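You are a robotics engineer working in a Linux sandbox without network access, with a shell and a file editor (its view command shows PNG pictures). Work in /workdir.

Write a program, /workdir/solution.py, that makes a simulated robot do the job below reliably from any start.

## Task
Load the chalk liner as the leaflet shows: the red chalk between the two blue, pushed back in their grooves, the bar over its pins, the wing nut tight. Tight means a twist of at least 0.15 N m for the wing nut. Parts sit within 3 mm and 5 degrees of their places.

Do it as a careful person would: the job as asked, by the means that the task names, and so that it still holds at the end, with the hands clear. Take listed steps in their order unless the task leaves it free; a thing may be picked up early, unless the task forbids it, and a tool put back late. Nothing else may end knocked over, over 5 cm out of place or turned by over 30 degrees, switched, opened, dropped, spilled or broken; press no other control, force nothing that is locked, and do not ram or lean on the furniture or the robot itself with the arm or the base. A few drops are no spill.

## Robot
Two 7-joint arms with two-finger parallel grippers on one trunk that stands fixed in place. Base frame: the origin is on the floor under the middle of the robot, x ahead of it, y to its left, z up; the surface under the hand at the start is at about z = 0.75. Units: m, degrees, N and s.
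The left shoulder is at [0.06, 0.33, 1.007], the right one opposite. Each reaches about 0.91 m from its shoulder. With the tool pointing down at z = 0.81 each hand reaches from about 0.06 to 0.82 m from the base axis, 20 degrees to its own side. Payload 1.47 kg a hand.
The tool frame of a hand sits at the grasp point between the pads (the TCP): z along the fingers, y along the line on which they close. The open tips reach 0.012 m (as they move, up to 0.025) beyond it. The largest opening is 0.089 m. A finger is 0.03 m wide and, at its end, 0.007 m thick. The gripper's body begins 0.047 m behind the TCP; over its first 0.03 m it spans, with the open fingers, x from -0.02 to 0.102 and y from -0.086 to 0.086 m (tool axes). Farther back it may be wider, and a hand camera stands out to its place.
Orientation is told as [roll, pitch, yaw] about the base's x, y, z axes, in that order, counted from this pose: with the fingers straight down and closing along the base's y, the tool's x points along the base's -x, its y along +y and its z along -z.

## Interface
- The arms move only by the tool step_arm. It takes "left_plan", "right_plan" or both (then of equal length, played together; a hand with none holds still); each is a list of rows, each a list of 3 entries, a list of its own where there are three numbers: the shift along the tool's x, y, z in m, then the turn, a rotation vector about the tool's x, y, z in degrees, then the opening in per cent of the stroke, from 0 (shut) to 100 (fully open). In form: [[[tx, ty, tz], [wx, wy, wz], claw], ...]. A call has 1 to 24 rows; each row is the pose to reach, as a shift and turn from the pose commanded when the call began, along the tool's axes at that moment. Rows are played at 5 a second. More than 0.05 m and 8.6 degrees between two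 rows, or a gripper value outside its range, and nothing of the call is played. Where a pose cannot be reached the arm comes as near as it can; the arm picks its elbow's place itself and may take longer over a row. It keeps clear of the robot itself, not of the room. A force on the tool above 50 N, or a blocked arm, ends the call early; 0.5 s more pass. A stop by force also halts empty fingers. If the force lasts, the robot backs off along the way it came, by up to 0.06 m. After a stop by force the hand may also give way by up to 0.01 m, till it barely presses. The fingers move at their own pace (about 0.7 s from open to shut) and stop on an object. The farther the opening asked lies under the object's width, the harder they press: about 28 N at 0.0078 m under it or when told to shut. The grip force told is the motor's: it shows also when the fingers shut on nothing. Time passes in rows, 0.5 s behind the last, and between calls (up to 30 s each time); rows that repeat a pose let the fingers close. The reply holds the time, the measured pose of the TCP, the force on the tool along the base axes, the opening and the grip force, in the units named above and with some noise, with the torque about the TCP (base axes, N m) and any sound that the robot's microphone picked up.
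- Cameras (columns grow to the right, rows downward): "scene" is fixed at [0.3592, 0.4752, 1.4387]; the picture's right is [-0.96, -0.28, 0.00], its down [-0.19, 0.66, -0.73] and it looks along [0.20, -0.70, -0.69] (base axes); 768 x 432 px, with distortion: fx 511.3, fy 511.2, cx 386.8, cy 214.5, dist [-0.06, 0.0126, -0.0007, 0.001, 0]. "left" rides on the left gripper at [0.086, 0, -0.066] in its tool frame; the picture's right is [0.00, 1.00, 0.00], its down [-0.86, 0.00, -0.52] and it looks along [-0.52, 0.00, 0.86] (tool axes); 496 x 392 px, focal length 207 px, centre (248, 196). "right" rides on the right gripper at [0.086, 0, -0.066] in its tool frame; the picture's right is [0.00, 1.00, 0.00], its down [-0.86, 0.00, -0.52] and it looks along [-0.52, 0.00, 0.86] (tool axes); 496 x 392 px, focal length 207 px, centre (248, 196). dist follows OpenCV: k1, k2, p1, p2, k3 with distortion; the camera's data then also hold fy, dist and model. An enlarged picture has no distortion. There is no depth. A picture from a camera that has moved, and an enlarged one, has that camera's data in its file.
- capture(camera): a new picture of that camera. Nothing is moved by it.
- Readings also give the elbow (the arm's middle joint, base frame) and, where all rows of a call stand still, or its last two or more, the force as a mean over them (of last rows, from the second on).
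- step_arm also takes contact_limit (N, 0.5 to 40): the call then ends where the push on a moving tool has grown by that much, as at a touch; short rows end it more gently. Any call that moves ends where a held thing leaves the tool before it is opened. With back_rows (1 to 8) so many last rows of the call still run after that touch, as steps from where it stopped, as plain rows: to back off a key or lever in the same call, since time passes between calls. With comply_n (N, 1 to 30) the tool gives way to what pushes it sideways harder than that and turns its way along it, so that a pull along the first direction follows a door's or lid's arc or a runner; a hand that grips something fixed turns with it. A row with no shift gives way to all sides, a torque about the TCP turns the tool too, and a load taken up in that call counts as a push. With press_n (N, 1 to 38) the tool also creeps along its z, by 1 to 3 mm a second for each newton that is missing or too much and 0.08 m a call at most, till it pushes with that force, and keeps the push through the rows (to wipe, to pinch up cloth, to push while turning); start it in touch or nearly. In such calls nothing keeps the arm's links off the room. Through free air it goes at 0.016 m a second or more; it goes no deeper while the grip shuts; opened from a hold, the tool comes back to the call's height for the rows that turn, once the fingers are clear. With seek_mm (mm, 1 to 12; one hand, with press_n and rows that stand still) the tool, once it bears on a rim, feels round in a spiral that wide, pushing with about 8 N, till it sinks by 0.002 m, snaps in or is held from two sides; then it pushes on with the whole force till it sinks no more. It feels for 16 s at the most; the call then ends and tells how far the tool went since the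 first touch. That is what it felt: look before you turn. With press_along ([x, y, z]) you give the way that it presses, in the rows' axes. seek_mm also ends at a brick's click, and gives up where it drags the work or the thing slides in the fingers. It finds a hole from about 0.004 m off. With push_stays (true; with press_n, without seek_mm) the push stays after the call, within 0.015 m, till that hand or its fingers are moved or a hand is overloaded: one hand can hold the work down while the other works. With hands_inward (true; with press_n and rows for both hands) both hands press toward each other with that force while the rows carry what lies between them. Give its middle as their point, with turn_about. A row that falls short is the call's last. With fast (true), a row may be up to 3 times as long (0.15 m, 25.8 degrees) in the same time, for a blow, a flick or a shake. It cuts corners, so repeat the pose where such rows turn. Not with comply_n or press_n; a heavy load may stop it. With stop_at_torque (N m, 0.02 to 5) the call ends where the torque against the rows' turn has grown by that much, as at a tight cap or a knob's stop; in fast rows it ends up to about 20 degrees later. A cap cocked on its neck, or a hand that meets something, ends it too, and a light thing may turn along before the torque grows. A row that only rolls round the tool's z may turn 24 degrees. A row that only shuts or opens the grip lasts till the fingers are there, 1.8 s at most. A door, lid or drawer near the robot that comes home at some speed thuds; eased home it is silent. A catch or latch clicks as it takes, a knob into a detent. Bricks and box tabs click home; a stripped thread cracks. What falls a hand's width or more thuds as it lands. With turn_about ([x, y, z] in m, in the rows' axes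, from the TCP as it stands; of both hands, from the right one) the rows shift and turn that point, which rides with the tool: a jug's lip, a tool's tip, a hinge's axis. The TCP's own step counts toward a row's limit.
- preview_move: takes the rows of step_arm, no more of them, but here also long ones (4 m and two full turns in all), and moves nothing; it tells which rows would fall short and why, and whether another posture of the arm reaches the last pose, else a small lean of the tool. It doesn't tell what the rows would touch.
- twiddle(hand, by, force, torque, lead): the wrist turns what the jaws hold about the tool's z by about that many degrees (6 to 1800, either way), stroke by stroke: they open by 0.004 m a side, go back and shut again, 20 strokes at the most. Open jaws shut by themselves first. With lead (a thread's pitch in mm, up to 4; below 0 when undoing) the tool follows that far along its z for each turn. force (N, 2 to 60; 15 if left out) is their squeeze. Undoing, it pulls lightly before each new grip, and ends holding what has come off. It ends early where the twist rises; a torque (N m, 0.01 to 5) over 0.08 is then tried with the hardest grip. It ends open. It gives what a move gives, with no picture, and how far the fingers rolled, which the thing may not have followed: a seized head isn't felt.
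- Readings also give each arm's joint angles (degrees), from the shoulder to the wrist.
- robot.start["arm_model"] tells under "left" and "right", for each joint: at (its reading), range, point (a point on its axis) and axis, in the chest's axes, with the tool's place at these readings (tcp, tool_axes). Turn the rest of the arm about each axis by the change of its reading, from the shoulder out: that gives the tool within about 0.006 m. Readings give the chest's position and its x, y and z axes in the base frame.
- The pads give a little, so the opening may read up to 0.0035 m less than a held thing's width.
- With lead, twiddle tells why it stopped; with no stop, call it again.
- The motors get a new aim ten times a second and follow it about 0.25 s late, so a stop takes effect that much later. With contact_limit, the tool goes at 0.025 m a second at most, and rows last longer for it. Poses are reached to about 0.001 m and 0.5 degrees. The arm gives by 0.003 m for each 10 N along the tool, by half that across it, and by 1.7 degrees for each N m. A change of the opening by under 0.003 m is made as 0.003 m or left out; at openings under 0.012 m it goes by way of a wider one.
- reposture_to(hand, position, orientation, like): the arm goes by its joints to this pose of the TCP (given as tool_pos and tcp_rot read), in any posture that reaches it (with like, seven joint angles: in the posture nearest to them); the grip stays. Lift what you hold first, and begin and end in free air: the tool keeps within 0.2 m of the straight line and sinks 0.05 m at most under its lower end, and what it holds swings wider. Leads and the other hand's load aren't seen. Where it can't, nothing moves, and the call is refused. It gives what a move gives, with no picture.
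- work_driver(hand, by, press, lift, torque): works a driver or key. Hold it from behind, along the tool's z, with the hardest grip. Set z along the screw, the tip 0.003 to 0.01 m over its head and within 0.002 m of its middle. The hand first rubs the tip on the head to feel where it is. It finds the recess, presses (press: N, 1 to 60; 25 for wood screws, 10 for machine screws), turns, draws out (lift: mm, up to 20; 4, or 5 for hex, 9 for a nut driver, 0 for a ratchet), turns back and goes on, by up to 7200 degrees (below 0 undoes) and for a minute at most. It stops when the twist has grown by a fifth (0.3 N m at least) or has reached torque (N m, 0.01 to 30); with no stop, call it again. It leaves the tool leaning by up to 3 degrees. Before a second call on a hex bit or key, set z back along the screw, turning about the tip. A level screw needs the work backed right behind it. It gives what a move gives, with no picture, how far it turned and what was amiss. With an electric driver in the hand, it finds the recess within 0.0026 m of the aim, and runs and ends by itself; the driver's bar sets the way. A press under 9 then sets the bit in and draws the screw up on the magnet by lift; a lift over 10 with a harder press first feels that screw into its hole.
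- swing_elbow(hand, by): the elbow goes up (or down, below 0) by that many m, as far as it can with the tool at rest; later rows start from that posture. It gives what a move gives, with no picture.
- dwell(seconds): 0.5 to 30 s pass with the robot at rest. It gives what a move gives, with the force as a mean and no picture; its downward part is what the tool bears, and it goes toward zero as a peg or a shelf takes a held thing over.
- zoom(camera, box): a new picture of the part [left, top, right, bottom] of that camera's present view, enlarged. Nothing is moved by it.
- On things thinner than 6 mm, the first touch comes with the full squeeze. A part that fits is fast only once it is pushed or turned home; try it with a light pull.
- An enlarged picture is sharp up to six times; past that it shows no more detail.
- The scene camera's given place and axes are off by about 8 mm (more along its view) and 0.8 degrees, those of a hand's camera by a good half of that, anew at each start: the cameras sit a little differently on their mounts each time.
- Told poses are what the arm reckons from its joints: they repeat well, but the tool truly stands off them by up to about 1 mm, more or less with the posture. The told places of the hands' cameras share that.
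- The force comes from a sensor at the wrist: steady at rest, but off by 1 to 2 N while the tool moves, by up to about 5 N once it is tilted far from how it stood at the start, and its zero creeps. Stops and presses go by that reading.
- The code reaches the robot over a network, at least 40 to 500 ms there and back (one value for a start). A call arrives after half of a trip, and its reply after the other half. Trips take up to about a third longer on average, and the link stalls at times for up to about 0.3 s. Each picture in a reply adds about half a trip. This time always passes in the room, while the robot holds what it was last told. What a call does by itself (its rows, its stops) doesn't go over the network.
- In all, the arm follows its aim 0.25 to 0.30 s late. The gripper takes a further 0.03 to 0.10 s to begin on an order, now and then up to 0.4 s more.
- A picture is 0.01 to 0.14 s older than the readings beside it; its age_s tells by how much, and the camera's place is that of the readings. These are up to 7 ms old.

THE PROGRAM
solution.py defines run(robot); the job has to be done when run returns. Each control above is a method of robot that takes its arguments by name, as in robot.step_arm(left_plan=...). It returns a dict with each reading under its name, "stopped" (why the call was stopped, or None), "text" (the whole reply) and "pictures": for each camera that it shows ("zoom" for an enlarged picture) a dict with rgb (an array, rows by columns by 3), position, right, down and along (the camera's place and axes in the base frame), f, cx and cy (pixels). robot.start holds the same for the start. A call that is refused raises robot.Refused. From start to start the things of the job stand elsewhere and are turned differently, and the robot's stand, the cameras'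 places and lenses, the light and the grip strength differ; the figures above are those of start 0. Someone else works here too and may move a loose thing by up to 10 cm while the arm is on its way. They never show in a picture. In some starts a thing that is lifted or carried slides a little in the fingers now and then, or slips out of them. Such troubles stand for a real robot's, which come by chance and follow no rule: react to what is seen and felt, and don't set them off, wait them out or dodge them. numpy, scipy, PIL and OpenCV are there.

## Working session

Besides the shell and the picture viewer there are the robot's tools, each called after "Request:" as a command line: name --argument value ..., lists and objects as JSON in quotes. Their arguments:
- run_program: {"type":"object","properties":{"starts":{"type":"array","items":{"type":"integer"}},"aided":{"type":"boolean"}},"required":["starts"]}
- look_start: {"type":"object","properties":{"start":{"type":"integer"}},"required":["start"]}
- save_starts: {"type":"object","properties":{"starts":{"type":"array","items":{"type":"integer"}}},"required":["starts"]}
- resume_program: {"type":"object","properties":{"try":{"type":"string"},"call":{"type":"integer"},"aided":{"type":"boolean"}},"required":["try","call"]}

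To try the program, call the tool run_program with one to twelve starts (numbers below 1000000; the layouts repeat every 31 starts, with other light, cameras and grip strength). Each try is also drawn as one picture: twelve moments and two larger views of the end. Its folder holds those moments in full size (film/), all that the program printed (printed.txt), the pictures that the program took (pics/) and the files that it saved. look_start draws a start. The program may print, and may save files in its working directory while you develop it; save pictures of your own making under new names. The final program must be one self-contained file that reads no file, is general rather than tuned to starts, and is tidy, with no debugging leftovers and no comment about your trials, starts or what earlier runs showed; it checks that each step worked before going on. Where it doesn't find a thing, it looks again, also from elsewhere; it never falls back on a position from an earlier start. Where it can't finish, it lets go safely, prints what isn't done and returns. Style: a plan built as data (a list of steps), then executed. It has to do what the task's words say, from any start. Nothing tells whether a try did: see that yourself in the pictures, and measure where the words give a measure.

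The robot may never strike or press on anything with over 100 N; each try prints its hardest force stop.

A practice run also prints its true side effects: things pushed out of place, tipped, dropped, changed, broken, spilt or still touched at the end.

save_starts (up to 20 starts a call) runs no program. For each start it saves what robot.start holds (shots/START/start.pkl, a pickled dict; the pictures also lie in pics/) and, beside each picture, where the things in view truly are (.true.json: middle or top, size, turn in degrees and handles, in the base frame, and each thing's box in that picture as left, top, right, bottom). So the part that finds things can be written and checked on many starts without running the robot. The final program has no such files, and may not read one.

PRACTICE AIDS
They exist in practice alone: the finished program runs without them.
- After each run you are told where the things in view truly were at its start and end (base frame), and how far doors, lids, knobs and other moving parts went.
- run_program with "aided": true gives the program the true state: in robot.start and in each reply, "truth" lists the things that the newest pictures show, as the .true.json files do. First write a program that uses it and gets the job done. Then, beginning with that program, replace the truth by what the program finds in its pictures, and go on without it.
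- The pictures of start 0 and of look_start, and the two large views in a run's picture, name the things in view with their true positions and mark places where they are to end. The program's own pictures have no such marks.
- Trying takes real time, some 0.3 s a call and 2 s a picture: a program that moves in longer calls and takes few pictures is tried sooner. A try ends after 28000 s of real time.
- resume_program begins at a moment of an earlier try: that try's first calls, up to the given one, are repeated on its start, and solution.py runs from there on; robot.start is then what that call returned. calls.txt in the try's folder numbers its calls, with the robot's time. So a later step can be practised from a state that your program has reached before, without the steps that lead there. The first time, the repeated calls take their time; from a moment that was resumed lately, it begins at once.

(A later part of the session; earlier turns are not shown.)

```bash
cd /workdir; cat dev/src/g_steps.py dev/src/z_plan.py
```

```text
# ------------------------------------------------------------------------------ the steps

def find_board(cell):
    """The board's rough pose, from the first pictures or else from pictures taken for it."""
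    pictures = cell.robot.start["pictures"]
    views = [View(pictures["scene"])] + [View(pictures[hand.side], None, hand.opening) for hand in cell.hands]
    found = find_mat(views, TABLE_ABOUT + BOARD_THICKNESS + MAT_TOP)
    for hand in cell.hands:
        if found.score < 0.25:
            hand.go(tool_pose((0.5, -0.15 * hand.sense, 1.05), -90 * hand.sense), 10 * MM)
            views.append(hand.picture())
            cell.parked.discard(hand)
            cell.park(hand)
            found = find_mat(views, TABLE_ABOUT + BOARD_THICKNESS + MAT_TOP)
    if found.score < 0.25:
        raise Setback("the board with its green mat is nowhere to be seen")
    cell.board = found.pose


def prepare(cell, side):
    """Calibrates a hand: its camera on the mat's edges, its height by a touch on the table."""
    hand = getattr(cell, side)
    hand.mount, hand.balance, hand.asked = np.eye(4), np.ones(3), STROKE
    over = cell.board[:3, 3] + (-0.03, 0, 0.17)
    first = tool_pose(over, azimuth(over - hand.shoulder) - 40 * hand.sense)
    cell.travel(hand, hand.drawn_in(first), 10 * MM)
    views = []
    for quarter in range(4):
        if quarter:
            hand.spin(90 * hand.sense)
        hand.rest(2)
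        views.append(hand.picture())
    rough = find_mat(views, cell.board[2, 3] + MAT_TOP)
    if rough.score < 0.25:
        raise Setback("the mat is not under the hand")
    cell.board, hand.asked = rough.pose, 0

    spot = apply(cell.board, (-0.15, 0, 0))
    spot[2] = TABLE_ABOUT + tip_reach(0)
    touch = tool_pose(spot, azimuth(spot - hand.shoulder) + 90 * hand.sense)
    cell.travel(hand, raised(touch, 0.03))
    touched = hand.feel(raised(touch, -0.03), 2.5)
    top = hand.place[2] - tip_reach(0) + BOARD_THICKNESS
    hand.go(raised(hand.pose, 0.05), 10 * MM)
    if not touched:
        raise Setback("the table was not felt")

    hand.mount, cell.board, miss = calibrate(views, raised(cell.board, top - cell.board[2, 3]))
    if miss > 0.5:
        raise Setback("the pictures of the mat do not agree")
    hand.balance = colour_balance(views, cell.board)
    for view in views:
        view.rgb *= hand.balance
    for part in cell.parts:
        if part.pose is None:
            found = cell.candidates(part, views)
            part.pose = found[0].pose if found and found[0].score > 0.4 else None


def on_holder(cell, part, seat):
    """How the part lies off its seat: its shift along the holder's axes, and its angle."""
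    if part.pose is None:
        return np.full(3, np.inf), np.inf
    poses = [part.tidy(inv(cell.holder.pose) @ part.pose) @ symmetry for symmetry in part.symmetries]
    return poses[0][:3, 3] - seat[:3, 3], min(norm(rotvec(inv(seat) @ pose)) for pose in poses)


def head_view(cell, hand):
    """A close picture of the holder's head and what is on it; brings the holder's pose up to date."""
    holder = cell.holder
    view = hand.close_up(apply(holder.pose, box((-58, 58), (-108, 30), (5, 32)) * MM))
    for angle in (0, -9, 9, -18, 18):
        found = cell.fit(holder, [view], holder.pose @ NUT_SEAT @ turn(z=angle) @ inv(NUT_SEAT), RESTING)
        if found.score > GOOD_FIT:
            cell.update(holder, found.pose)
            return view
    raise Setback("the holder is no longer where it was")


def aim(cell, pose):
    """Brings what is carried to a pose in the holder's frame, correcting by what the camera sees."""
    hand = cell.load.hand
    for _ in range(3):
        head_view(cell, hand)
        check_load(cell)
        tool = cell.holder.pose @ pose @ inv(cell.load.held)
        distance, angle = hand.off(tool)
        if distance > 0.4 * MM or angle > 0.7:
            hand.go(tool, 0.5 * MM, step=5 * MM)
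        if distance < 2 * MM and angle < 2:
            return


def lower(cell, pose, force, step):
    """Lowers what is carried to a pose in the holder's frame; tells how far above it that ended."""
    hand = cell.load.hand
    tool = cell.holder.pose @ pose @ inv(cell.load.held)
    hand.feel(raised(hand.pose, tool[2, 3] - hand.place[2]), force, step)
    return hand.place[2] - tool[2, 3]


def seen_at(cell, part, seat):
    """Whether a fresh look shows the part near its seat; brings its pose up to date."""
    if norm(on_holder(cell, part, seat)[0]) > 30 * MM:
        return False
    hand = cell.look_at(apply(cell.holder.pose, (0, -45 * MM, HOLDER_TOP)), LOOKING_HEIGHT)
    return cell.still_there(part, head_view(cell, hand))


def ready_holder(cell):
    """Finds the holder and what is on it, takes off a fallen nut or bar, and sees that it lies well."""
    def touches(part):
        return part in cell.next_to(cell.holder, cell.holder.pose, 3 * MM)

    cell.locate(cell.holder)
    for part, placed in ((cell.nut, nut_is_on), (cell.bar, bar_is_on)):
        for _ in range(3):
            if not touches(part) or placed(cell):
                break
            cell.locate(part)
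            if touches(part) and not placed(cell):
                set_aside(cell, part)
    for chalk, seat in zip(cell.chalks, CHALK_SEATS):
        if touches(chalk) and not seen_at(cell, chalk, seat):
            cell.locate(chalk)
    if cell.overhangs(cell.holder, cell.holder.pose):
        move_holder(cell, raised(cell.board, MAT_TOP), 6 * MM)
    elif reach_at_stud(cell, cell.holder.pose) < 12 * MM:
        move_holder(cell, cell.holder.pose, 0)
    if cell.overhangs(cell.holder, cell.holder.pose) or reach_at_stud(cell, cell.holder.pose) < 10 * MM:
        raise Setback("the holder does not lie on the board within reach")


def reach_at_stud(cell, pose):
    """How much reach a hand has to spare over the stud with the holder at this pose."""
    return max(hand.spare_reach(tool_pose(apply(pose, (0, STUD_Y, 0.085)), 0)) for hand in cell.hands)


def move_holder(cell, goal, height):
    """Takes the holder by its handle to a pose, or as much nearer as it has to be, lifted by that height."""
    holder = cell.holder
    while reach_at_stud(cell, goal) < 22 * MM:
        goal = frame(-5 * MM * X) @ goal
    move = plan(cell, holder, holder.pose, [goal])
    if not move:
        raise Setback("no hand can take the holder")
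    hand, grip, _ = move
    held = straddle(cell, holder, hand, grip)
    shut(hand, holder, grip, grip.hold.width - 6 * MM)
    if height:
        level = shift(*holder.pose[:2, 3], goal[2, 3]) @ turn(z=azimuth(holder.pose[:3, 0]))
        for pose in (level, goal):
            hand.feel(raised(pose, height) @ inv(held), 10)
        hand.feel(raised(hand.pose, -height - MM), 3, step=2 * MM)
    else:
        hand.feel(frame((goal - holder.pose)[:3, 3] * LEVEL) @ hand.pose, 10)
    cell.update(holder, hand.pose @ held)
    hand.jaws(grip.opening)
    hand.go(raised(hand.pose, HOVER), 5 * MM, step=10 * MM)
    cell.locate(holder)


def push_back(cell, chalk, seat, short):
    """Pushes a chalk along its groove with the side of the shut fingers."""
    seat = cell.holder.pose @ seat
    for hand, yaw in product(cell.hands, (180, 0)):
        home = seat @ shift(-CHALK_HALF - FINGER_HALF + MM, 0, tip_reach(0) - 4 * MM) @ turn(z=yaw) @ DOWN
        start = frame(-seat[:3, 0] * (short + 9 * MM)) @ home
        if hand.can(raised(start, HOVER)) and hand.can(home):
            hand.asked = 0
            cell.travel(hand, raised(start, HOVER))
            if not hand.feel(start, 3):
                hand.feel(home, 8, step=2 * MM)
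                chalk.pose = seat
                hand.go(start)
            hand.go(raised(start, HOVER), 5 * MM)
            return
    raise Setback(f"no hand reaches the end of the {chalk.name}")


def chalk_is_in(cell, groove):
    """Whether the chalk lies right back in its groove; one that lies short of that is pushed back."""
    chalk, seat = cell.chalks[groove], CHALK_SEATS[groove]
    for _ in range(3):
        if not seen_at(cell, chalk, seat):
            return False
        (aside, along, up), angle = on_holder(cell, chalk, seat)
        if abs(aside) > 2 * MM or abs(up) > 2 * MM or angle > 3.5 or along > 1.5 * MM:
            return False
        if along > (-2.2 if cell.clamped else -1.3) * MM:
            return True
        if cell.clamped:
            stroke(cell, LOOSENING, cell.nut.place)
        push_back(cell, chalk, seat, -along)
    return False


def seat_chalk(cell, groove):
    """Lays a chalk in its groove a little short of the end, and slides it back."""
    chalk = cell.chalks[groove]
    if chalk_is_in(cell, groove):
        return
    if chalk.pose is None or norm(on_holder(cell, chalk, CHALK_SEATS[groove])[0]) < 30 * MM:
        cell.locate(chalk)
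        if chalk_is_in(cell, groove):
            return
    if nut_is_on(cell):
        raise Setback(f"the {chalk.name} is out of its groove under the screwed-on bar")
    for _ in range(6):
        for other in cell.next_to(chalk, cell.holder.pose @ CHALK_SEATS[groove], 14 * MM)[:1]:
            cell.locate(other)
            set_aside(cell, other)
    seat = fetch(cell, chalk, [CHALK_SEATS[groove] @ end for end in chalk.symmetries], lambda grip: grip.cost < 3)
    hand, short = cell.load.hand, shift(y=-5 * MM) @ seat
    cell.travel(hand, cell.holder.pose @ raised(short, 22 * MM) @ inv(cell.load.held))
    aim(cell, raised(short, 9 * MM))
    if lower(cell, raised(short, 0.6 * MM), 2.5, 2 * MM) > 2 * MM:
        raise Setback(f"the {chalk.name} does not go into its groove")
    head_view(cell, hand)
    check_load(cell)
    _, along, up = on_holder(cell, chalk, seat)[0]
    if up > 4 * MM:
        raise Setback(f"the {chalk.name} lies on something over its groove")
    hand.feel(frame(cell.holder.pose[:3, 1] * (0.8 * MM - along)) @ hand.pose, 5, step=1.5 * MM)
    let_go(cell)
    if not chalk_is_in(cell, groove):
        raise Setback(f"the {chalk.name} does not lie in its groove")


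def bar_is_on(cell):
    if not seen_at(cell, cell.bar, BAR_SEAT):
        return False
    off, angle = on_holder(cell, cell.bar, BAR_SEAT)
    return norm(off[:2]) < 2 * MM and abs(off[2]) < 1.8 * MM and angle < 3


def seat_bar(cell):
    """Lowers the bar over the stud and the pins, its wide side to the chalks, and lets it down."""
    if bar_is_on(cell):
        return
    fetch(cell, cell.bar, [raised(BAR_SEAT, 4 * MM)], lambda grip: grip.cost < 1.5)
    over = raised(BAR_SEAT, STUD_TOP + 4 * MM + BAR_HALF[2] - BAR_SEAT[2, 3])
    hand = cell.load.hand
    cell.travel(hand, cell.holder.pose @ raised(over, 8 * MM) @ inv(cell.load.held))
    for _ in range(4):
        aim(cell, over)
        if lower(cell, raised(BAR_SEAT, -MM), 3, 2 * MM) < 7 * MM:
            break
        hand.go(cell.holder.pose @ over @ inv(cell.load.held), step=5 * MM)
    else:
        raise Setback("the bar does not go over its pins")
    let_go(cell)
    cell.bar.pose = cell.holder.pose @ BAR_SEAT
    if not bar_is_on(cell):
        raise Setback("the bar does not lie flat over its pins")


def check_chalks(cell):
    for groove, chalk in enumerate(cell.chalks):
        if not chalk_is_in(cell, groove):
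            raise Setback(f"the {chalk.name} is not back in its groove")


# ---- the wing nut

WRIST_RANGE = 150               # strokes keep the wrist within so many degrees of its middle
WINGS_FREE = 50 * MM            # the opening at which the fingers pass round the wings
# A kind of stroke: its angle (clockwise), the angle of each row, the push that keeps the loose holder
# from turning along, and the twist that ends it (N m).  Tightening goes to twice the twist asked for.
Stroke = namedtuple("Stroke", "angle step press twist")
RUNNING, TIGHTENING, LOOSENING = Stroke(180, 20, 12, 0.12), Stroke(180, 8, 28, 0.30), Stroke(-60, 5, 35, 0.8)


def nut_height(cell):
    return on_holder(cell, cell.nut, NUT_SEAT)[0][2]


def nut_is_on(cell):
    """Whether a fresh look shows the nut upright on the stud."""
    if norm(on_holder(cell, cell.nut, NUT_SEAT)[0]) > 20 * MM:
        return False
    return on_stud(cell, cell.look_at(cell.nut.place, LOOKING_HEIGHT))


def on_stud(cell, hand):
    """Whether the hand's camera shows the nut on the stud; brings its height and turn up to date."""
    def on_axis(height, pose):
        seat = cell.holder.pose @ raised(NUT_SEAT, height)
        return seat @ turn(z=azimuth(pose[:3, 0]) - azimuth(seat[:3, 0]))

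    head_view(cell, hand)
    highest = STUD_TOP - NUT_SEAT[2, 3]
    guess = on_axis(np.clip(nut_height(cell), 0, highest), cell.nut.pose)
    view = hand.close_up(around(NUT, guess, 8 * MM))
    found = fit([view], NUT, guess, (1.2, 1.2, 2, 1.5, 1.5, 20), cell.things(cell.nut)[1:], brass)
    # One picture tells the distance least well: slide the fit along the line of sight onto the stud.
    ray = unit(apply(found.pose, NUT.middle) - view.eye)
    place = found.pose[:3, 3] + ray * ((guess - found.pose)[:2, 3] @ ray[:2]) / (ray[:2] @ ray[:2] + 0.08)
    off = apply(inv(cell.holder.pose @ NUT_SEAT), place)
    if found.score < 0.4 or norm(off[:2]) > 2 * MM or off[2] > highest + 1.5 * MM or found.pose[2, 2] < 0.99:
        return False
    cell.nut.pose = on_axis(off[2], found.pose)
    return True


def start_nut(cell):
    """Holds the nut just over the stud and lets it settle onto the thread by its own weight.

    Pushed on by the stiff arm, it would jerk the light holder as the thread takes, and the chalks with it.
    """
    if nut_is_on(cell):
        return
    cell.clamped = False
    fetch(cell, cell.nut, [NUT_START @ turn(z=yaw) for yaw in range(0, 360, 30)], square_pinch)
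    hand = cell.load.hand
    start = min((NUT_START @ turn(z=yaw) for yaw in range(0, 360, 5)),
                key=lambda seat: abs(hand.wrist_at(cell.holder.pose @ seat @ inv(cell.load.held)) + 120))
    cell.travel(hand, cell.holder.pose @ raised(start, 12 * MM) @ inv(cell.load.held))
    aim(cell, raised(start, 2.5 * MM))
    cell.nut.pose, cell.load = hand.pose @ cell.load.held, None
    hand.jaws(WINGS_FREE)
    if not on_stud(cell, hand):
        raise Setback("the nut has not stayed on the stud")


def square_pinch(grip):
    return grip.hold is Nut.pinch and grip.held[2, 2] < -0.999 and abs(grip.held[0, 3]) < MM


def take_wings(cell, way):
    """Shuts the fingers on the wings of the nut on the stud, the wrist ready for a stroke that way."""
    def pinch(hand):
        place = apply(cell.nut.pose, Nut.pinch.point) + (tip_reach(0) - 2.8 * MM) * Z
        return min((tool_pose(place, azimuth(cell.nut.pose[:3, 0]) + half) for half in (0, 180)),
                   key=lambda tool: abs(way * hand.wrist_at(tool) + WRIST_RANGE - 95))

    def check(hand):
        if not on_stud(cell, hand):
            raise Setback("the nut is not on the stud")

    hand = max(cell.hands, key=lambda hand: min(hand.spare_reach(pinch(hand)), 20 * MM)
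               + 12 * MM * (hand not in cell.parked))
    hand.asked = WINGS_FREE
    if hand.off(pinch(hand))[0] > 9 * MM:
        cell.travel(hand, raised(pinch(hand), HOVER))
        check(hand)
        hand.feel(pinch(hand), 3)
    else:
        hand.spin(hand.wrist_at(pinch(hand)) - hand.wrist_at(hand.pose))
        hand.go(pinch(hand))
    check(hand)
    tool = pinch(hand)
    if hand.off(tool)[0] > 0.4 * MM or hand.off(tool)[1] > 1.5:
        hand.go(tool, 0.6 * MM, step=4 * MM)
    hand.jaws(0)
    if not hand.holding or hand.opening > 4.5 * MM:
        hand.jaws(WINGS_FREE)
        raise Setback("the fingers did not shut on the wings")
    return hand


def stroke(cell, kind, home):
    """Turns the nut by one stroke and gives the angle; notes whether the twist ended it.

    The loose holder creeps a little with each stroke, so it is drawn back till the nut is at home.
    """
    way = np.sign(kind.angle)
    hand = take_wings(cell, way)
    held, start, place = inv(hand.pose) @ cell.nut.pose, hand.wrist, hand.place
    hand.rest(5, press_n=kind.press)
    stopped = hand.spin(way * min(abs(kind.angle), WRIST_RANGE - way * hand.wrist), kind.step,
                        press_n=kind.press, stop_at_torque=kind.twist)
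    cell.clamped, angle = "torque" in (stopped or ""), hand.wrist - start
    hand.ease()
    astray = (home - hand.place) * LEVEL
    if norm(astray) > 8 * MM:
        hand.feel(frame(unit(astray) * 8 * MM) @ hand.pose, 6, step=2 * MM)
    cell.update(cell.holder, frame((hand.place - place) * LEVEL) @ cell.holder.pose)
    cell.nut.pose = hand.pose @ held
    hand.jaws(WINGS_FREE)
    hand.move(raised(hand.pose, 5 * MM))
    return angle


def run_nut_down(cell):
    """Screws the nut on lightly till it stands just above the bar."""
    home = cell.nut.place
    for _ in range(30):
        if cell.clamped or nut_height(cell) < 1.6 * MM:
            return
        stroke(cell, RUNNING, home)
    raise Setback("the nut does not run down the stud")


def tighten(cell):
    """Turns the nut till the twist is reached, and makes sure that it is reached again at once."""
    reached, home = False, cell.nut.place
    for _ in range(20):
        if stroke(cell, TIGHTENING, home) < 25 and reached and cell.clamped:
            return
        reached = cell.clamped
    raise Setback("the nut does not come tight")


def check_all(cell):
    """The last look: every part in its place."""
    check_chalks(cell)
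    if not bar_is_on(cell):
        raise Setback("the bar does not lie flat over its pins")
    if not cell.clamped or not nut_is_on(cell) or nut_height(cell) > 3.5 * MM:
        raise Setback("the nut is not tight on the bar")


def hands_clear(cell):
    for hand in cell.hands:
        cell.park(hand)


def make_safe(cell):
    """After a setback: sets down what is still held, frees the hands and looks for what fell."""
    load = cell.load
    if load and load.hand.holding:
        if load.part is cell.nut and norm(on_holder(cell, cell.nut, NUT_START)[0]) < 5 * MM:
            let_go(cell)        # the thread may have taken it
            return
        try:
            carry_to_table(cell)
        finally:
            set_down(cell)
        return
    cell.load = None
    if load:
        load.part.pose = resting(cell, load.part, load.hand.pose @ load.held)
    for hand in cell.hands:
        if hand.place[2] < TABLE_ABOUT + 0.1:
            hand.move(raised(hand.pose, HOVER), 10 * MM)
    if load:
        cell.locate(load.part)


# ------------------------------------------------------------------------------- the plan

# After a setback the plan goes on from the step named by resume; steps that are done only look.
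Step = namedtuple("Step", "name action arguments setbacks resume")
READY = "the holder found and clear"

PLAN = [
    Step("the board found", find_board, (), 1, None),
    Step("the left hand calibrated", prepare, ("left",), 2, None),
    Step("the right hand calibrated", prepare, ("right",), 2, None),
    Step(READY, ready_holder, (), 5, None),
    Step("a blue chalk back in the far groove", seat_chalk, (2,), 8, READY),
    Step("the red chalk back in the middle groove", seat_chalk, (1,), 8, READY),
    Step("a blue chalk back in the near groove", seat_chalk, (0,), 8, READY),
    Step("the bar over its pins", seat_bar, (), 10, READY),
    Step("the chalks still right back", check_chalks, (), 3, READY),
    Step("the wing nut on its thread", start_nut, (), 12, READY),
    Step("the chalks not shaken out", check_chalks, (), 3, READY),
    Step("the wing nut run down", run_nut_down, (), 6, READY),
    Step("the chalks right back before they are clamped", check_chalks, (), 3, READY),
    Step("the wing nut tight", tighten, (), 4, READY),
    Step("every part seen in its place", check_all, (), 2, READY),
    Step("the hands clear", hands_clear, (), 2, None),
]


def attempt(action, *arguments):
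    """Carries out an action; tells whether it went through."""
    try:
        action(*arguments)
    except Setback as setback:
        print("  setback:", setback)
        return False
    except (ArithmeticError, LookupError, TypeError, ValueError, cv2.error) as fault:
        print("  setback: the pictures or readings made no sense:", repr(fault))
        return False
    return True


def run(robot):
    cell, names = Cell(robot), [step.name for step in PLAN]
    setbacks, number = Counter(), 0
    while number < len(PLAN):
        step = PLAN[number]
        if attempt(step.action, cell, *step.arguments):
            print("done:", step.name)
            number += 1
            continue
        setbacks[step.name] += 1
        attempt(make_safe, cell)
        if setbacks[step.name] > step.setbacks:
            attempt(hands_clear, cell)
            print("NOT DONE:", "; ".join(names[number:]))
            return
        number = names.index(step.resume or step.name)
```

```bash
cd /workdir; cat dev/src/e_cell.py dev/src/f_handle.py
```

```text
# --------------------------------------------------------------- the workplace and its things

TABLE_ABOUT = 0.75
LOOKING_HEIGHT, OVERVIEW_HEIGHT = 0.10, 0.19
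# How far a fit may move a thing: three shifts (mm) and three turns (degrees).
RESTING, TUMBLED, ANYHOW = (5, 5, 0.3, 0.6, 0.6, 5), (5, 5, 7, 14, 14, 5), (3, 3, 7, 15, 15, 15)
Load = namedtuple("Load", "hand part held grip")


def around(shape, pose, margin):
    """Points that enclose a shape with a margin."""
    return np.vstack([apply(pose, shape.points) + margin * way for way in (X, -X, Y, -Y)])


class Cell:
    """The two hands, what is known of the things, and the ways to look at them and move among them."""

    def __init__(self, robot):
        self.robot = robot
        self.right, self.left = self.hands = Hand(robot, "right"), Hand(robot, "left")
        self.board = None
        self.holder, self.bar, self.nut = Holder("holder"), Bar("bar"), Nut("wing nut", brass)
        self.chalks = [Chalk("blue chalk", blue), Chalk("red chalk", red), Chalk("blue chalk", blue)]
        self.parts = [self.holder, *self.chalks, self.bar, self.nut]
        self.parked = set()
        self.obstacles = []     # (shape, pose) of unseen things that the fingers have met
        self.missed = None      # the part and the place at which a look from the grasp last missed it
        self.load = None
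        self.clamped = False
        self.sides = cycle((-100, 100, 0))

    def things(self, *but):
        if self.load:
            self.load.part.pose = self.load.hand.pose @ self.load.held
        return [(BOARD, self.board)] + [(part.shape, part.pose) for part in self.parts
                                        if part.pose is not None and part not in but]

    def level(self, part, points, share=100):
        """The height of what may lie under this part at these points; with none, the board's."""
        if points is None:
            return self.board[2, 3]
        above = self.parts[[type(other) for other in self.parts].index(type(part)):]
        heights = [shape.height(apply(inv(pose), points)) + pose[2, 3] for shape, pose in self.things(*above)]
        return max(np.percentile(np.max(heights, axis=0).clip(min=0), share, method="lower"),
                   self.board[2, 3] - BOARD_THICKNESS)

    def overhangs(self, part, pose):
        """Whether the part stands out over the board's edge, where it may have tipped."""
        points = apply(inv(self.board) @ pose, part.shape.points)[:, :2]
        return np.maximum(BOARD.low[:2] - points, points - BOARD.high[:2]).max() > 5 * MM

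    def next_to(self, part, pose, within):
        """The other loose parts within that distance of this one at that pose, the nearest first."""
        gaps = {other: gap(part.shape, pose, other.shape, other.pose, 2 * within) for other in self.parts[1:]
                if other is not part and other.pose is not None}
        return sorted((other for other in gaps if gaps[other] < within), key=gaps.get)

    def room(self, tool, opening, *but):
        """The least room around the hand at this pose; the gripper's body has to keep farther off."""
        least = np.inf
        for shape, pose in [(SURROUNDINGS, self.board), *self.obstacles, *self.things(*but)]:
            least = min(least, gap(fingers_at(opening), tool, shape, pose),
                        gap(GRIPPER, tool, shape, pose, 25 * MM) - 6 * MM)
            if least < 0:
                break
        return least

    # ---- moving about

    def passable(self, hand, start, goal):
        """Whether the straight way between two poses is within reach and clear of everything."""
        carried = self.load[1:2] if self.load else ()
        for tool in hand.route(start, goal, 0.02)[::-2]:
            if hand.spare_reach(tool) < 2 * MM or self.room(tool, max(hand.asked, hand.opening), *carried) < 7 * MM:
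                return False
            if carried and any(gap(carried[0].shape, tool @ self.load.held, shape, pose) < 10 * MM
                               for shape, pose in self.things(*carried)):
                return False
        return True

    def travel(self, hand, goal, within=2 * MM):
        """Brings a hand to a pose over the things, on the lowest way that is clear."""
        for other in self.hands:
            if other is not hand or (hand.cramped and not self.load):
                self.park(other)
        self.parked.discard(hand)
        lowest = self.board[2, 3] + (0.064 if self.load else 0.075)
        for lift, inward in product(np.arange(0, 0.16, 0.012), (0, 0.06)):
            ends = [raised(end, max(0, lowest + lift - end[2, 3])) for end in (hand.pose, goal)]
            vias = [hand.drawn_in(end, inward) for end in ends] if inward else []
            way = [ends[0], *vias, ends[1]]
            if all(self.passable(hand, a, b) for a, b in zip(way, way[1:])):
                break
        else:
            way = [hand.drawn_in(raised(end, max(0, lowest + 0.1 - end[2, 3]))) for end in (hand.pose, goal)]
        step = 0.02 if self.load else 0.04
        for pose in way:
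            if min(norm(hand.pose - pose), norm(goal - pose)) > MM:
                hand.go(pose, 8 * MM, step)
        hand.go(goal, within, step)

    def park(self, hand):
        """Takes a hand up and aside, out of the other one's way, with the arm in a roomy posture."""
        if hand in self.parked:
            return
        rest = tool_pose(hand.shoulder + (0.39, -0.17 * hand.sense, 0), -90 * hand.sense)
        if hand.place[2] < TABLE_ABOUT + 0.15:
            hand.move(raised(hand.pose, 0.05))
            hand.move(hand.drawn_in(raised(hand.pose, 0.06), 0.05))
        hand.move(rest)
        if hand.joints[1] < 30 or hand.cramped or hand.off(rest)[0] > 0.02:
            hand.reposture(rest)
        if hand.off(rest)[0] > 0.02:
            raise Setback(f"the {hand.side} hand does not get out of the way")
        self.parked.add(hand)

    def viewpoint(self, hand, target, height, wrist):
        """A pose from which the hand's camera looks down on a point, and how poor it is."""
        options = []
        for yaw in range(0, 360, 20):
            wish = tool_pose(target + height * Z, yaw) @ shift(x=-0.45 * height)
            tool = hand.drawn_in(wish)
            x, y, z = apply(inv(tool @ CAMERA), target)
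            if hand.can(tool) and self.room(tool, STROKE) > 10 * MM:
                options.append((abs(hand.wrist_at(tool) - wrist) / 200 + norm(tool - wish) / 0.04
                                + 4 * max(0, abs(x / z) - 0.5) + 8 * max(0, abs(y / z + 0.3) - 0.35), tool))
        return min(options, key=lambda option: option[0], default=(np.inf, None))

    def look_at(self, target, height, wrist=None):
        """Brings the handiest camera over a point, the wrist near that angle or as it is; gives its hand."""
        options = [(*self.viewpoint(hand, target, height, hand.wrist if wrist is None else wrist), hand)
                   for hand in self.hands]
        _, tool, hand = min(options, key=lambda option: option[0] + 1.5 * (option[2] in self.parked))
        if tool is None:
            raise Setback("no camera can be brought there")
        hand.asked = STROKE
        self.travel(hand, tool, 10 * MM)
        return hand

    # ---- finding things

    def possible(self, part, pose):
        """Whether the part could lie there: not on the leaflet, and not where its twin is."""
        place = apply(pose, part.shape.middle)
        x, y, _ = apply(inv(self.board), place)
        twins = [other for other in self.parts
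                 if other is not part and other.name == part.name and other.pose is not None]
        return (-0.35 < x < BOARD.high[0] and abs(y) < 0.42
                and all(norm((other.place - place)[:2]) > 8 * MM for other in twins))

    def fit(self, part, views, pose, slack):
        """The part's fit at rest near a pose; it may turn out to lie higher or aslant."""
        def fitted(start, slack):
            one = fit(views, part.shape, start, slack, others, part.colour)
            sunk = sum(np.mean(shape.distance(apply(inv(there) @ one.pose, part.shape.at)) < -1.5 * MM)
                       for shape, there in others)
            return one if sunk < 0.12 and one.count >= 25 else one._replace(score=0.0)

        others = self.things(part)
        rests = [pose] if slack is ANYHOW else part.rests(pose, partial(self.level, part))
        found = best_of(fitted(rest, slack) for rest in (rests if slack is RESTING else rests[:1]))
        slide = part.slide(views, found.pose, others)
        if abs(slide) > 2 * MM:
            found = fitted(found.pose @ shift(slide), slack)
        aslant = np.abs(apply(rests[0], part.shape.points) - apply(pose, part.shape.points)).max() > 2 * MM
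        poor = found.score < part.sure and (aslant or found.score > 0.2) and part is not self.holder
        propped = aslant and part is self.bar
        tipped = part in (self.holder, self.bar) and self.overhangs(part, found.pose)
        if slack is RESTING and (poor or propped or tipped):
            tumbled = fitted(pose if aslant else found.pose, TUMBLED)
            found = tumbled if tumbled.score > found.score + (0.06 if propped else 0.12) else found
        if not part.shown(views, found.pose, others) or not self.possible(part, found.pose):
            return found._replace(score=0.0)
        return found._replace(pose=part.tidy(found.pose))

    def fit_anyhow(self, part, views, poses):
        """The part's best fit at rest near one of these poses, or else caught on something at an angle."""
        view = max(views, key=lambda view: view.detail(apply(poses[0], part.shape.middle)))
        views, slack = ([view], (*RESTING[:5], 16)) if part is self.nut else (views, RESTING)
        found = best_of(self.fit(part, views, pose, slack) for pose in poses)
        if found.score > part.sure:
            return found
        tumbled = best_of([found] + [self.fit(part, [view], pose, ANYHOW) for pose in part.tumbles(view, poses[0])])
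        return tumbled if tumbled.score > max(found.score + 0.08, part.sure - 0.05) else found

    def candidates(self, part, views):
        """Fits of the part anywhere in the pictures, the best first."""
        groups = (group for group in part.guesses(views, partial(self.level, part)) if self.possible(part, group[0]))
        found = []
        for group in islice(groups, 5):
            found.append(self.fit_anyhow(part, views, group))
            if part in (self.nut, self.bar) and found[-1].score > part.sure:
                break
        return sorted(found, key=lambda one: -one.score)

    def still_there(self, part, view):
        """Brings the part's pose up to date if the picture shows it about where it was."""
        found = self.fit(part, [view], part.pose, RESTING)
        if found.score > part.good:
            self.update(part, found.pose)
        return found.score > part.good

    def look_again(self, part, hand):
        """A last look at a part from the hand that goes for it.

        Where such a look has missed it before and it was found there all the same, the view is to blame.
        """
        if not self.still_there(part, hand.close_up(around(part.shape, part.pose, 10 * MM))):
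            missed, self.missed = self.missed, (part, part.place)
            if missed is None or missed[0] is not part or norm(missed[1] - part.place) > 4 * MM:
                raise Setback(f"the {part.name} is no longer where it was")

    def update(self, part, pose):
        """Notes a part's new pose; what lies on the holder goes along with that."""
        if part is self.holder and part.pose is not None:
            carried = self.load.part if self.load else None
            for other in self.parts[1:]:
                if other.pose is not None and other is not carried:
                    x, y, z = apply(inv(part.pose), other.place)
                    if abs(x) < 0.045 and -0.075 < y < 0 and GROOVE_FLOOR < z:
                        other.pose = pose @ inv(part.pose) @ other.pose
        part.pose = pose

    def follow_board(self, view):
        """Keeps up with the board, which lies loose on the table."""
        found = fit([view], MAT, self.board, (6, 6, 0.1, 0.1, 0.1, 2), self.things()[1:], green)
        if found.count < 40:
            return
        if found.score < GOOD_FIT:
            rough = find_mat([view], self.board[2, 3] + MAT_TOP)
            found = fit([view], MAT, rough.pose, (15, 15, 0.1, 0.1, 0.1, 4), self.things()[1:], green)
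        moved = norm(apply(found.pose, MAT.points) - apply(self.board, MAT.points), axis=1).max()
        if found.score > GOOD_FIT and moved > 3 * MM:
            self.board = shift(*found.pose[:2, 3], self.board[2, 3]) @ turn(z=azimuth(found.pose[:3, 0]))

    def confirm(self, part):
        """Takes a close look where the part is thought to be; tells whether it was found there."""
        for _ in range(3):
            aim = part.place
            hand = self.look_at(aim, LOOKING_HEIGHT)
            view = hand.close_up(around(part.shape, part.pose, 18 * MM))
            found = [self.fit(part, [view], part.pose, RESTING)]
            if found[0].score < part.sure + 0.08 or (part is self.nut and part.pose[2, 2] < 0.9):
                found += self.candidates(part, [view])[:1]
            best = best_of(found)
            if best.score < part.good:
                return False
            self.update(part, best.pose)
            if norm(part.place - aim) < 12 * MM:
                return True
        return False

    def locate(self, part):
        """Finds a part: where it was last seen, else around there, else all over the workplace.

        Each search looks from another side than the one before it.
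        """
        last = [] if part.pose is None else [part.place]
        if last and self.confirm(part):
            return
        spots = apply(self.board, box((0.06, -0.07, -0.2), (-0.2, 0, 0.2), (0,)))
        spots = sorted(spots, key=lambda spot: norm(spot - (last or [apply(self.board, 0.1 * X)])[0]))
        wrist = next(self.sides)
        for spot in [*last, *spots]:
            hand = self.look_at(spot, OVERVIEW_HEIGHT, wrist)
            views = [hand.picture()]
            self.follow_board(views[0])
            if part.colour:
                views.append(hand.close_up(spot + box((-0.11, 0.11), (-0.12, 0.12), (0,))))
            for found in self.candidates(part, views)[:2]:
                if found.score > part.good - 0.15:
                    self.update(part, found.pose)
                    if self.confirm(part):
                        return
        part.pose = None
        raise Setback(f"the {part.name} is nowhere to be seen")


# ------------------------------------------------------------------- picking up, putting down

# tool: the pose in which the part is taken; held: the part's pose in the tool's frame after that.
Grip = namedtuple("Grip", "cost tool held hold opening")
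HOVER = 30 * MM
NUT_LEAN = 22       # a nut let go at this angle from upright falls onto its foot
RAKE = 40 * MM      # how far a part that lies out of reach is drawn in at a time


def grips(part, pose, holds):
    """Ways to take the part as it lies, the best first; whether they are free is not yet known."""
    found = []
    for hold, side in product(holds, (1, -1)):
        point, line = apply(pose, hold.point), side * pose[:3, :3] @ hold.line
        if abs(line[2]) > part.steepest:
            continue
        across = unit(np.cross(line, -Z))
        square = frame(axes=np.c_[across, line, np.cross(across, line)])
        for tilt, lean in product((0, 6, -6, 12, -12, 24, -24, 36, -36, -48, -60), hold.leans):
            axes = square @ turn(x=lean) @ turn(y=tilt)
            squared = frame(point, rot(swing(line, axes[:3, 1]))) @ frame(-point) @ pose
            for aside, (rank, depth) in product(hold.asides, enumerate(hold.depths)):
                tool = frame(point) @ axes @ shift(-aside * MM, 0, depth * MM - tip_reach(hold.width))
                held = part.tidy(inv(tool) @ squared, -Z)
                cost = (hold.cost + abs(tilt) / 12 + abs(lean) / 7 + 0.4 * rank + 0.03 * abs(aside)
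                        + 0.4 * (abs(aside) > 11) + (apply(held, part.shape.middle)[0] < -15 * MM))
                found.append(Grip(cost, tool, held, hold, hold.width + 10 * MM))
    return sorted(found, key=lambda grip: grip.cost)


def able_hands(cell, *tools):
    """The hands that can come down to all of these poses, the one that is at work first."""
    return [hand for hand in sorted(cell.hands, key=lambda hand: hand in cell.parked)
            if all(hand.can(tool) and hand.can(raised(tool, HOVER)) for tool in tools)]


def plan(cell, part, pose, goals, suits=None):
    """The best (hand, grip, goal) that takes the part from this pose to one of the goals, or None."""
    for grip in filter(suits, grips(part, pose, part.holds)):
        if able_hands(cell, grip.tool) and free(cell, part, grip, grip.tool):
            for hand, goal in product(able_hands(cell, grip.tool), goals):
                tool = goal @ inv(grip.held)
                if hand.can(tool) and hand.can(raised(tool, HOVER)) and free(cell, part, grip, tool):
                    return hand, grip, goal
    return None


def free(cell, part, grip, tool, margin=0.7 * MM):
    """Whether the fingers have room to come down at this pose, and to shut."""
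    return cell.room(tool, grip.hold.width, part) > margin and all(
        cell.room(raised(tool, height), grip.opening, part) > margin + height / 8 for height in (0, 8 * MM, HOVER))


def lay_bys(cell, part, rests):
    """Poses in which the part could be put down on the free table in front of the board."""
    poses = []
    for y, yaw, rest in product((0.06, -0.03, 0.15, -0.13), range(0, 360, 30), rests):
        pose = cell.board @ shift(-0.16, y) @ turn(z=yaw) @ rest @ frame(-part.shape.middle)
        pose = raised(pose, cell.board[2, 3] - BOARD_THICKNESS - part.bottom(pose))
        if all(gap(part.shape, pose, *thing) > 12 * MM for thing in cell.things(part)):
            poses.append(pose)
    return poses


def ledges(cell):
    """Poses in which the nut lies on the board's front edge, its lower wing sticking out over it.

    The pads end short of the fingertips, so only there can they get behind that wing's tip.
    """
    nut, poses = cell.nut, []
    for y, side, same in product((0.07, 0.135, -0.15), (90, -90), nut.symmetries):
        pose = cell.board @ shift(BOARD.low[0] + 11.5 * MM, y) @ turn(y=-16) @ turn(x=side) @ same
        pose = raised(pose, cell.board[2, 3] - nut.bottom(pose))
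        if all(gap(NUT, pose, *thing) > 12 * MM for thing in cell.things(nut)[1:]):
            poses.append(pose)
    return poses


def descend(cell, hand, tool, force):
    """Feels the way down to a pose; where the fingers meet something, the next plans keep clear."""
    if hand.feel(tool, force) and hand.place[2] > tool[2, 3] + 1.5 * MM:
        cell.obstacles.append((under_fingertips(hand.opening), hand.pose))
        raise Setback("the fingers met something on their way down")


def straddle(cell, part, hand, grip):
    """Lowers the open fingers round the part, looking once more from above it and once down there.

    Gives the part's pose in the tool's frame as it will be when they are shut.
    """
    def look():
        before = apply(part.pose, grip.hold.point)
        cell.look_again(part, hand)
        if abs(part.pose[2, :3] @ grip.hold.line - planned[2, :3] @ grip.hold.line) > 0.2:
            raise Setback(f"the {part.name} has rolled")
        return apply(part.pose, grip.hold.point) - before

    hand.asked, planned = grip.opening, part.pose
    cell.travel(hand, raised(grip.tool, HOVER))
    moved, point = look(), apply(part.pose, grip.hold.point)
    tool = frame(point) @ turn(z=rotvec(part.pose @ inv(planned))[2]) @ frame(moved - point) @ grip.tool
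    if not free(cell, part, grip, tool, -0.5 * MM):
        raise Setback(f"there is no room beside the {part.name}")
    descend(cell, hand, raised(tool, 14 * MM), 5)
    hand.go(raised(tool, 14 * MM), 0.7 * MM)
    descend(cell, hand, tool, 3)
    moved = look()
    if norm(moved) > 3.5 * MM:
        raise Setback(f"the {part.name} has moved")
    return frame((moved + tool[:3, 3] - hand.place) @ tool[:3, :3] * (1, 0, 1)) @ grip.held


def shut(hand, part, grip, least):
    """Shuts the fingers, which have to stop between the least width and the planned one."""
    hand.jaws(grip.hold.width - grip.hold.squeeze)
    if not hand.holding or not least < hand.opening < grip.hold.width + 1.5 * MM:
        hand.jaws(grip.opening)
        raise Setback(f"the fingers did not shut on the {part.name}")


def lift(cell, load):
    cell.load, cell.obstacles = load, []
    if load.hand.feel(raised(load.hand.pose, 15 * MM), 6, step=4 * MM):
        raise Setback(f"the {load.part.name} does not come up")


def pick(cell, part, hand, grip):
    held = straddle(cell, part, hand, grip)
    shut(hand, part, grip, grip.hold.width - 4 * MM)
    lift(cell, Load(hand, part, held, grip))
    check_load(cell)


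def check_load(cell):
    """Makes sure that the part is still in the fingers, and measures how it sits there."""
    hand, part, held, grip = cell.load
    others = cell.things(part)[1:]
    if not hand.holding:
        raise Setback(f"the {part.name} has left the fingers")
    view = hand.close_up(around(part.shape, hand.pose @ held, 8 * MM))
    found = best_of(fit([view], part.shape, view.tool @ held, slack, others, part.colour, view.tool[:3, :3],
                        grip.hold.point) for slack in grip.hold.shifts)
    if found.score < 0.33:
        raise Setback(f"the {part.name} sits oddly in the fingers")
    cell.load = cell.load._replace(held=part.tidy(inv(view.tool) @ found.pose, -Z))
    part.pose = hand.pose @ cell.load.held


def resting(cell, part, pose):
    """Where the part would come to rest under this pose."""
    return part.rests(part.tidy(pose), partial(cell.level, part))[0]


def let_go(cell):
    """Opens the fingers and takes the hand up off the part."""
    hand, part, held, grip = cell.load
    cell.load = None
    part.pose = resting(cell, part, hand.pose @ held)
    hand.jaws(grip.opening)
    hand.move(raised(hand.pose, HOVER), 10 * MM)


def set_down(cell):
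    """Lowers what is carried till it touches what is under it, and lets go."""
    hand, part, held, _ = cell.load
    above_table = part.bottom(hand.pose @ held) - cell.board[2, 3] + BOARD_THICKNESS
    hand.feel(raised(hand.pose, -above_table - 3 * MM), 2.5, step=2.5 * MM)
    let_go(cell)


def put_down(cell, goal):
    """Takes what is carried to a pose on the table or the board."""
    hand, part = cell.load[:2]
    cell.travel(hand, raised(goal, 22 * MM) @ inv(cell.load.held))
    check_load(cell)
    tool = goal @ inv(cell.load.held)
    if not hand.can(tool) or cell.room(tool, hand.opening, part) < -MM:
        tool = frame(goal[:3, 3] - part.pose[:3, 3]) @ hand.pose
    hand.move(raised(tool, 10 * MM), 5 * MM)
    set_down(cell)


def carry_to_table(cell):
    """Takes what is held over a free spot of the table, turning it as little as it can.

    It keeps far from the mat's middle, as the holder may just have been moved from there.
    """
    hand, part, held, _ = cell.load
    hand.move(raised(hand.pose, HOVER), 10 * MM)
    spots = lay_bys(cell, part, [frame(axes=(hand.pose @ held)[:3, :3])])
    tools = [tool for tool in (raised(spot, HOVER) @ inv(held) for spot in spots)
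             if hand.can(tool) and cell.room(raised(tool, 3 * MM - HOVER), hand.opening, part) > 0]
    if tools:
        cell.travel(hand, min(tools, key=lambda tool: hand.off(tool)[1] * MM - norm((tool @ held - cell.board)[:2, 3])))


def scoop(cell, part):
    """Takes a part that offers no proper hold to the table, between jaws from any side that has room.

    Tells whether there was such a side; wide and slanting jaws would only squeeze the part out.
    """
    holds, middle = [], part.feet.mean(axis=0)
    for yaw in range(0, 180, 10):
        line = rot(Z * yaw)[:, 0] @ part.pose[:3, :3]
        along = (part.shape.points - middle) @ line
        width = np.ptp(along)
        if width < 70 * MM:
            holds.append(Hold(middle + line * (along.max() - width / 2), line, width, width, (5.2, 3.5),
                              width / (20 * MM), leans=(0,)))
    ways = grips(part, part.pose, holds)
    for grip in ways:
        if grip.cost < ways[0].cost + 2.5 and able_hands(cell, grip.tool) and free(cell, part, grip, grip.tool):
            hand = able_hands(cell, grip.tool)[0]
            held = straddle(cell, part, hand, grip)
            shut(hand, part, grip, 2 * MM)
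            lift(cell, Load(hand, part, held, grip))
            carry_to_table(cell)
            set_down(cell)
            return True
    return False


def rakings(cell, part):
    """Ways to draw a part inward with a corner of the shut fingers: (catch, hand, tool, pull), the best first."""
    claw, points, found = fingers_at(0), apply(part.pose, part.shape.at), []
    for hand, yaw, tilt in product(cell.hands, range(-60, 61, 20), (12, 24, 36)):
        along = turn(z=yaw)
        pull = -RAKE * along[:3, 0]
        slant = along @ tool_pose((0, 0, 0), 180) @ turn(y=tilt) @ shift(FINGER_HALF, 0, -tip_reach(0))
        if not hand.can(raised(frame(part.place) @ slant, HOVER)) or any(
                gap(part.shape, frame(pull * share + 3 * MM * Z) @ part.pose, *thing) < MM
                for share, thing in product((0.3, 0.6, 1), cell.things(part))):
            continue
        for corner in box(np.arange(-4, 25, 2), np.arange(-12, 13, 3), (2, 4, 6, 8)) * MM:
            tool = shift(*part.place[:2], part.bottom(part.pose)) @ frame(apply(along, corner)) @ slant
            if claw.distance(apply(inv(tool), points), 2 * MM).min() > MM:
                caught = claw.distance(apply(inv(frame(pull / 5) @ tool), points)) < -0.5 * MM
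                found.append((caught.mean() * along[0, 0], hand, tool, pull))
    return sorted((way for way in found if way[0] > 0.005), key=lambda way: -way[0])


def rake(cell, part):
    """Draws a part that no jaws can take toward the robot; tells whether there was a way to."""
    for _, hand, tool, pull in rakings(cell, part):
        if hand.can(raised(tool, HOVER)) and all(cell.room(frame(pull * share) @ tool, 0, part) > MM
                                                 for share in (0, 0.5, 1)):
            hand.asked, before = STROKE / 2, part.place
            cell.travel(hand, raised(tool, HOVER))
            cell.look_again(part, hand)
            tool = frame((part.place - before) * LEVEL) @ tool
            hand.jaws(0)
            hand.go(raised(tool, 14 * MM), 0.7 * MM)
            hand.feel(tool, 2.5, step=2 * MM)
            hand.feel(frame(pull) @ hand.pose, 5)
            hand.move(raised(hand.pose, HOVER), 10 * MM)
            part.pose = frame(pull / 2) @ part.pose
            return True
    return False


def make_room(cell, part):
    """Frees a part that is hemmed in by taking a neighbour to the table, the bar first if it is on top."""
    for other in cell.next_to(part, part.pose, 18 * MM):
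        if part is not cell.bar and cell.bar in cell.next_to(other, other.pose, 2 * MM):
            other = cell.bar
        move = plan(cell, other, other.pose, lay_bys(cell, other, [np.eye(4)]))
        if move and norm(on_holder(cell, cell.nut, NUT_SEAT)[0][:2]) > 3 * MM:
            pick(cell, other, *move[:2])
            put_down(cell, move[2])
            cell.locate(part)
            set_aside(cell, part)
            raise Setback(f"the {other.name} had to make room for the {part.name}")
    raise Setback(f"the {part.name} lies where no hand can take it")


def set_aside(cell, part, seats=(), suits=None):
    """Moves the part to the table, to where it can be taken for one of the seats.

    A nut that lies on its side is stood up there, if need be by way of the board's edge.
    """
    if part is cell.nut and part.pose[2, 2] < 0.7:
        standing = lay_bys(cell, part, [turn(x=lean) for lean in (NUT_LEAN, -NUT_LEAN)])
        move = plan(cell, part, part.pose, standing, tips_only) or plan(cell, part, part.pose, ledges(cell))
    else:
        handy = (pose for pose in lay_bys(cell, part, [np.eye(4)])
                 if not seats or plan(cell, part, pose, seats, suits))
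        move = plan(cell, part, part.pose, list(islice(handy, 16)))
    if move:
        pick(cell, part, *move[:2])
        put_down(cell, move[2])
    elif not scoop(cell, part):
        cell.obstacles = []
        if not rake(cell, part):
            make_room(cell, part)


def fetch(cell, part, seats, suits):
    """Takes the part with a grip that suits one of its seats on the holder, and gives that seat."""
    for _ in range(8):
        cell.locate(part)
        goals = [cell.holder.pose @ seat for seat in seats]
        move = plan(cell, part, part.pose, goals, suits)
        if move:
            pick(cell, part, *move[:2])
            return inv(cell.holder.pose) @ move[2]
        set_aside(cell, part, goals, suits)
    raise Setback(f"the {part.name} could not be taken so as to fit")


def tips_only(grip):
    return grip.hold is Nut.tips
```

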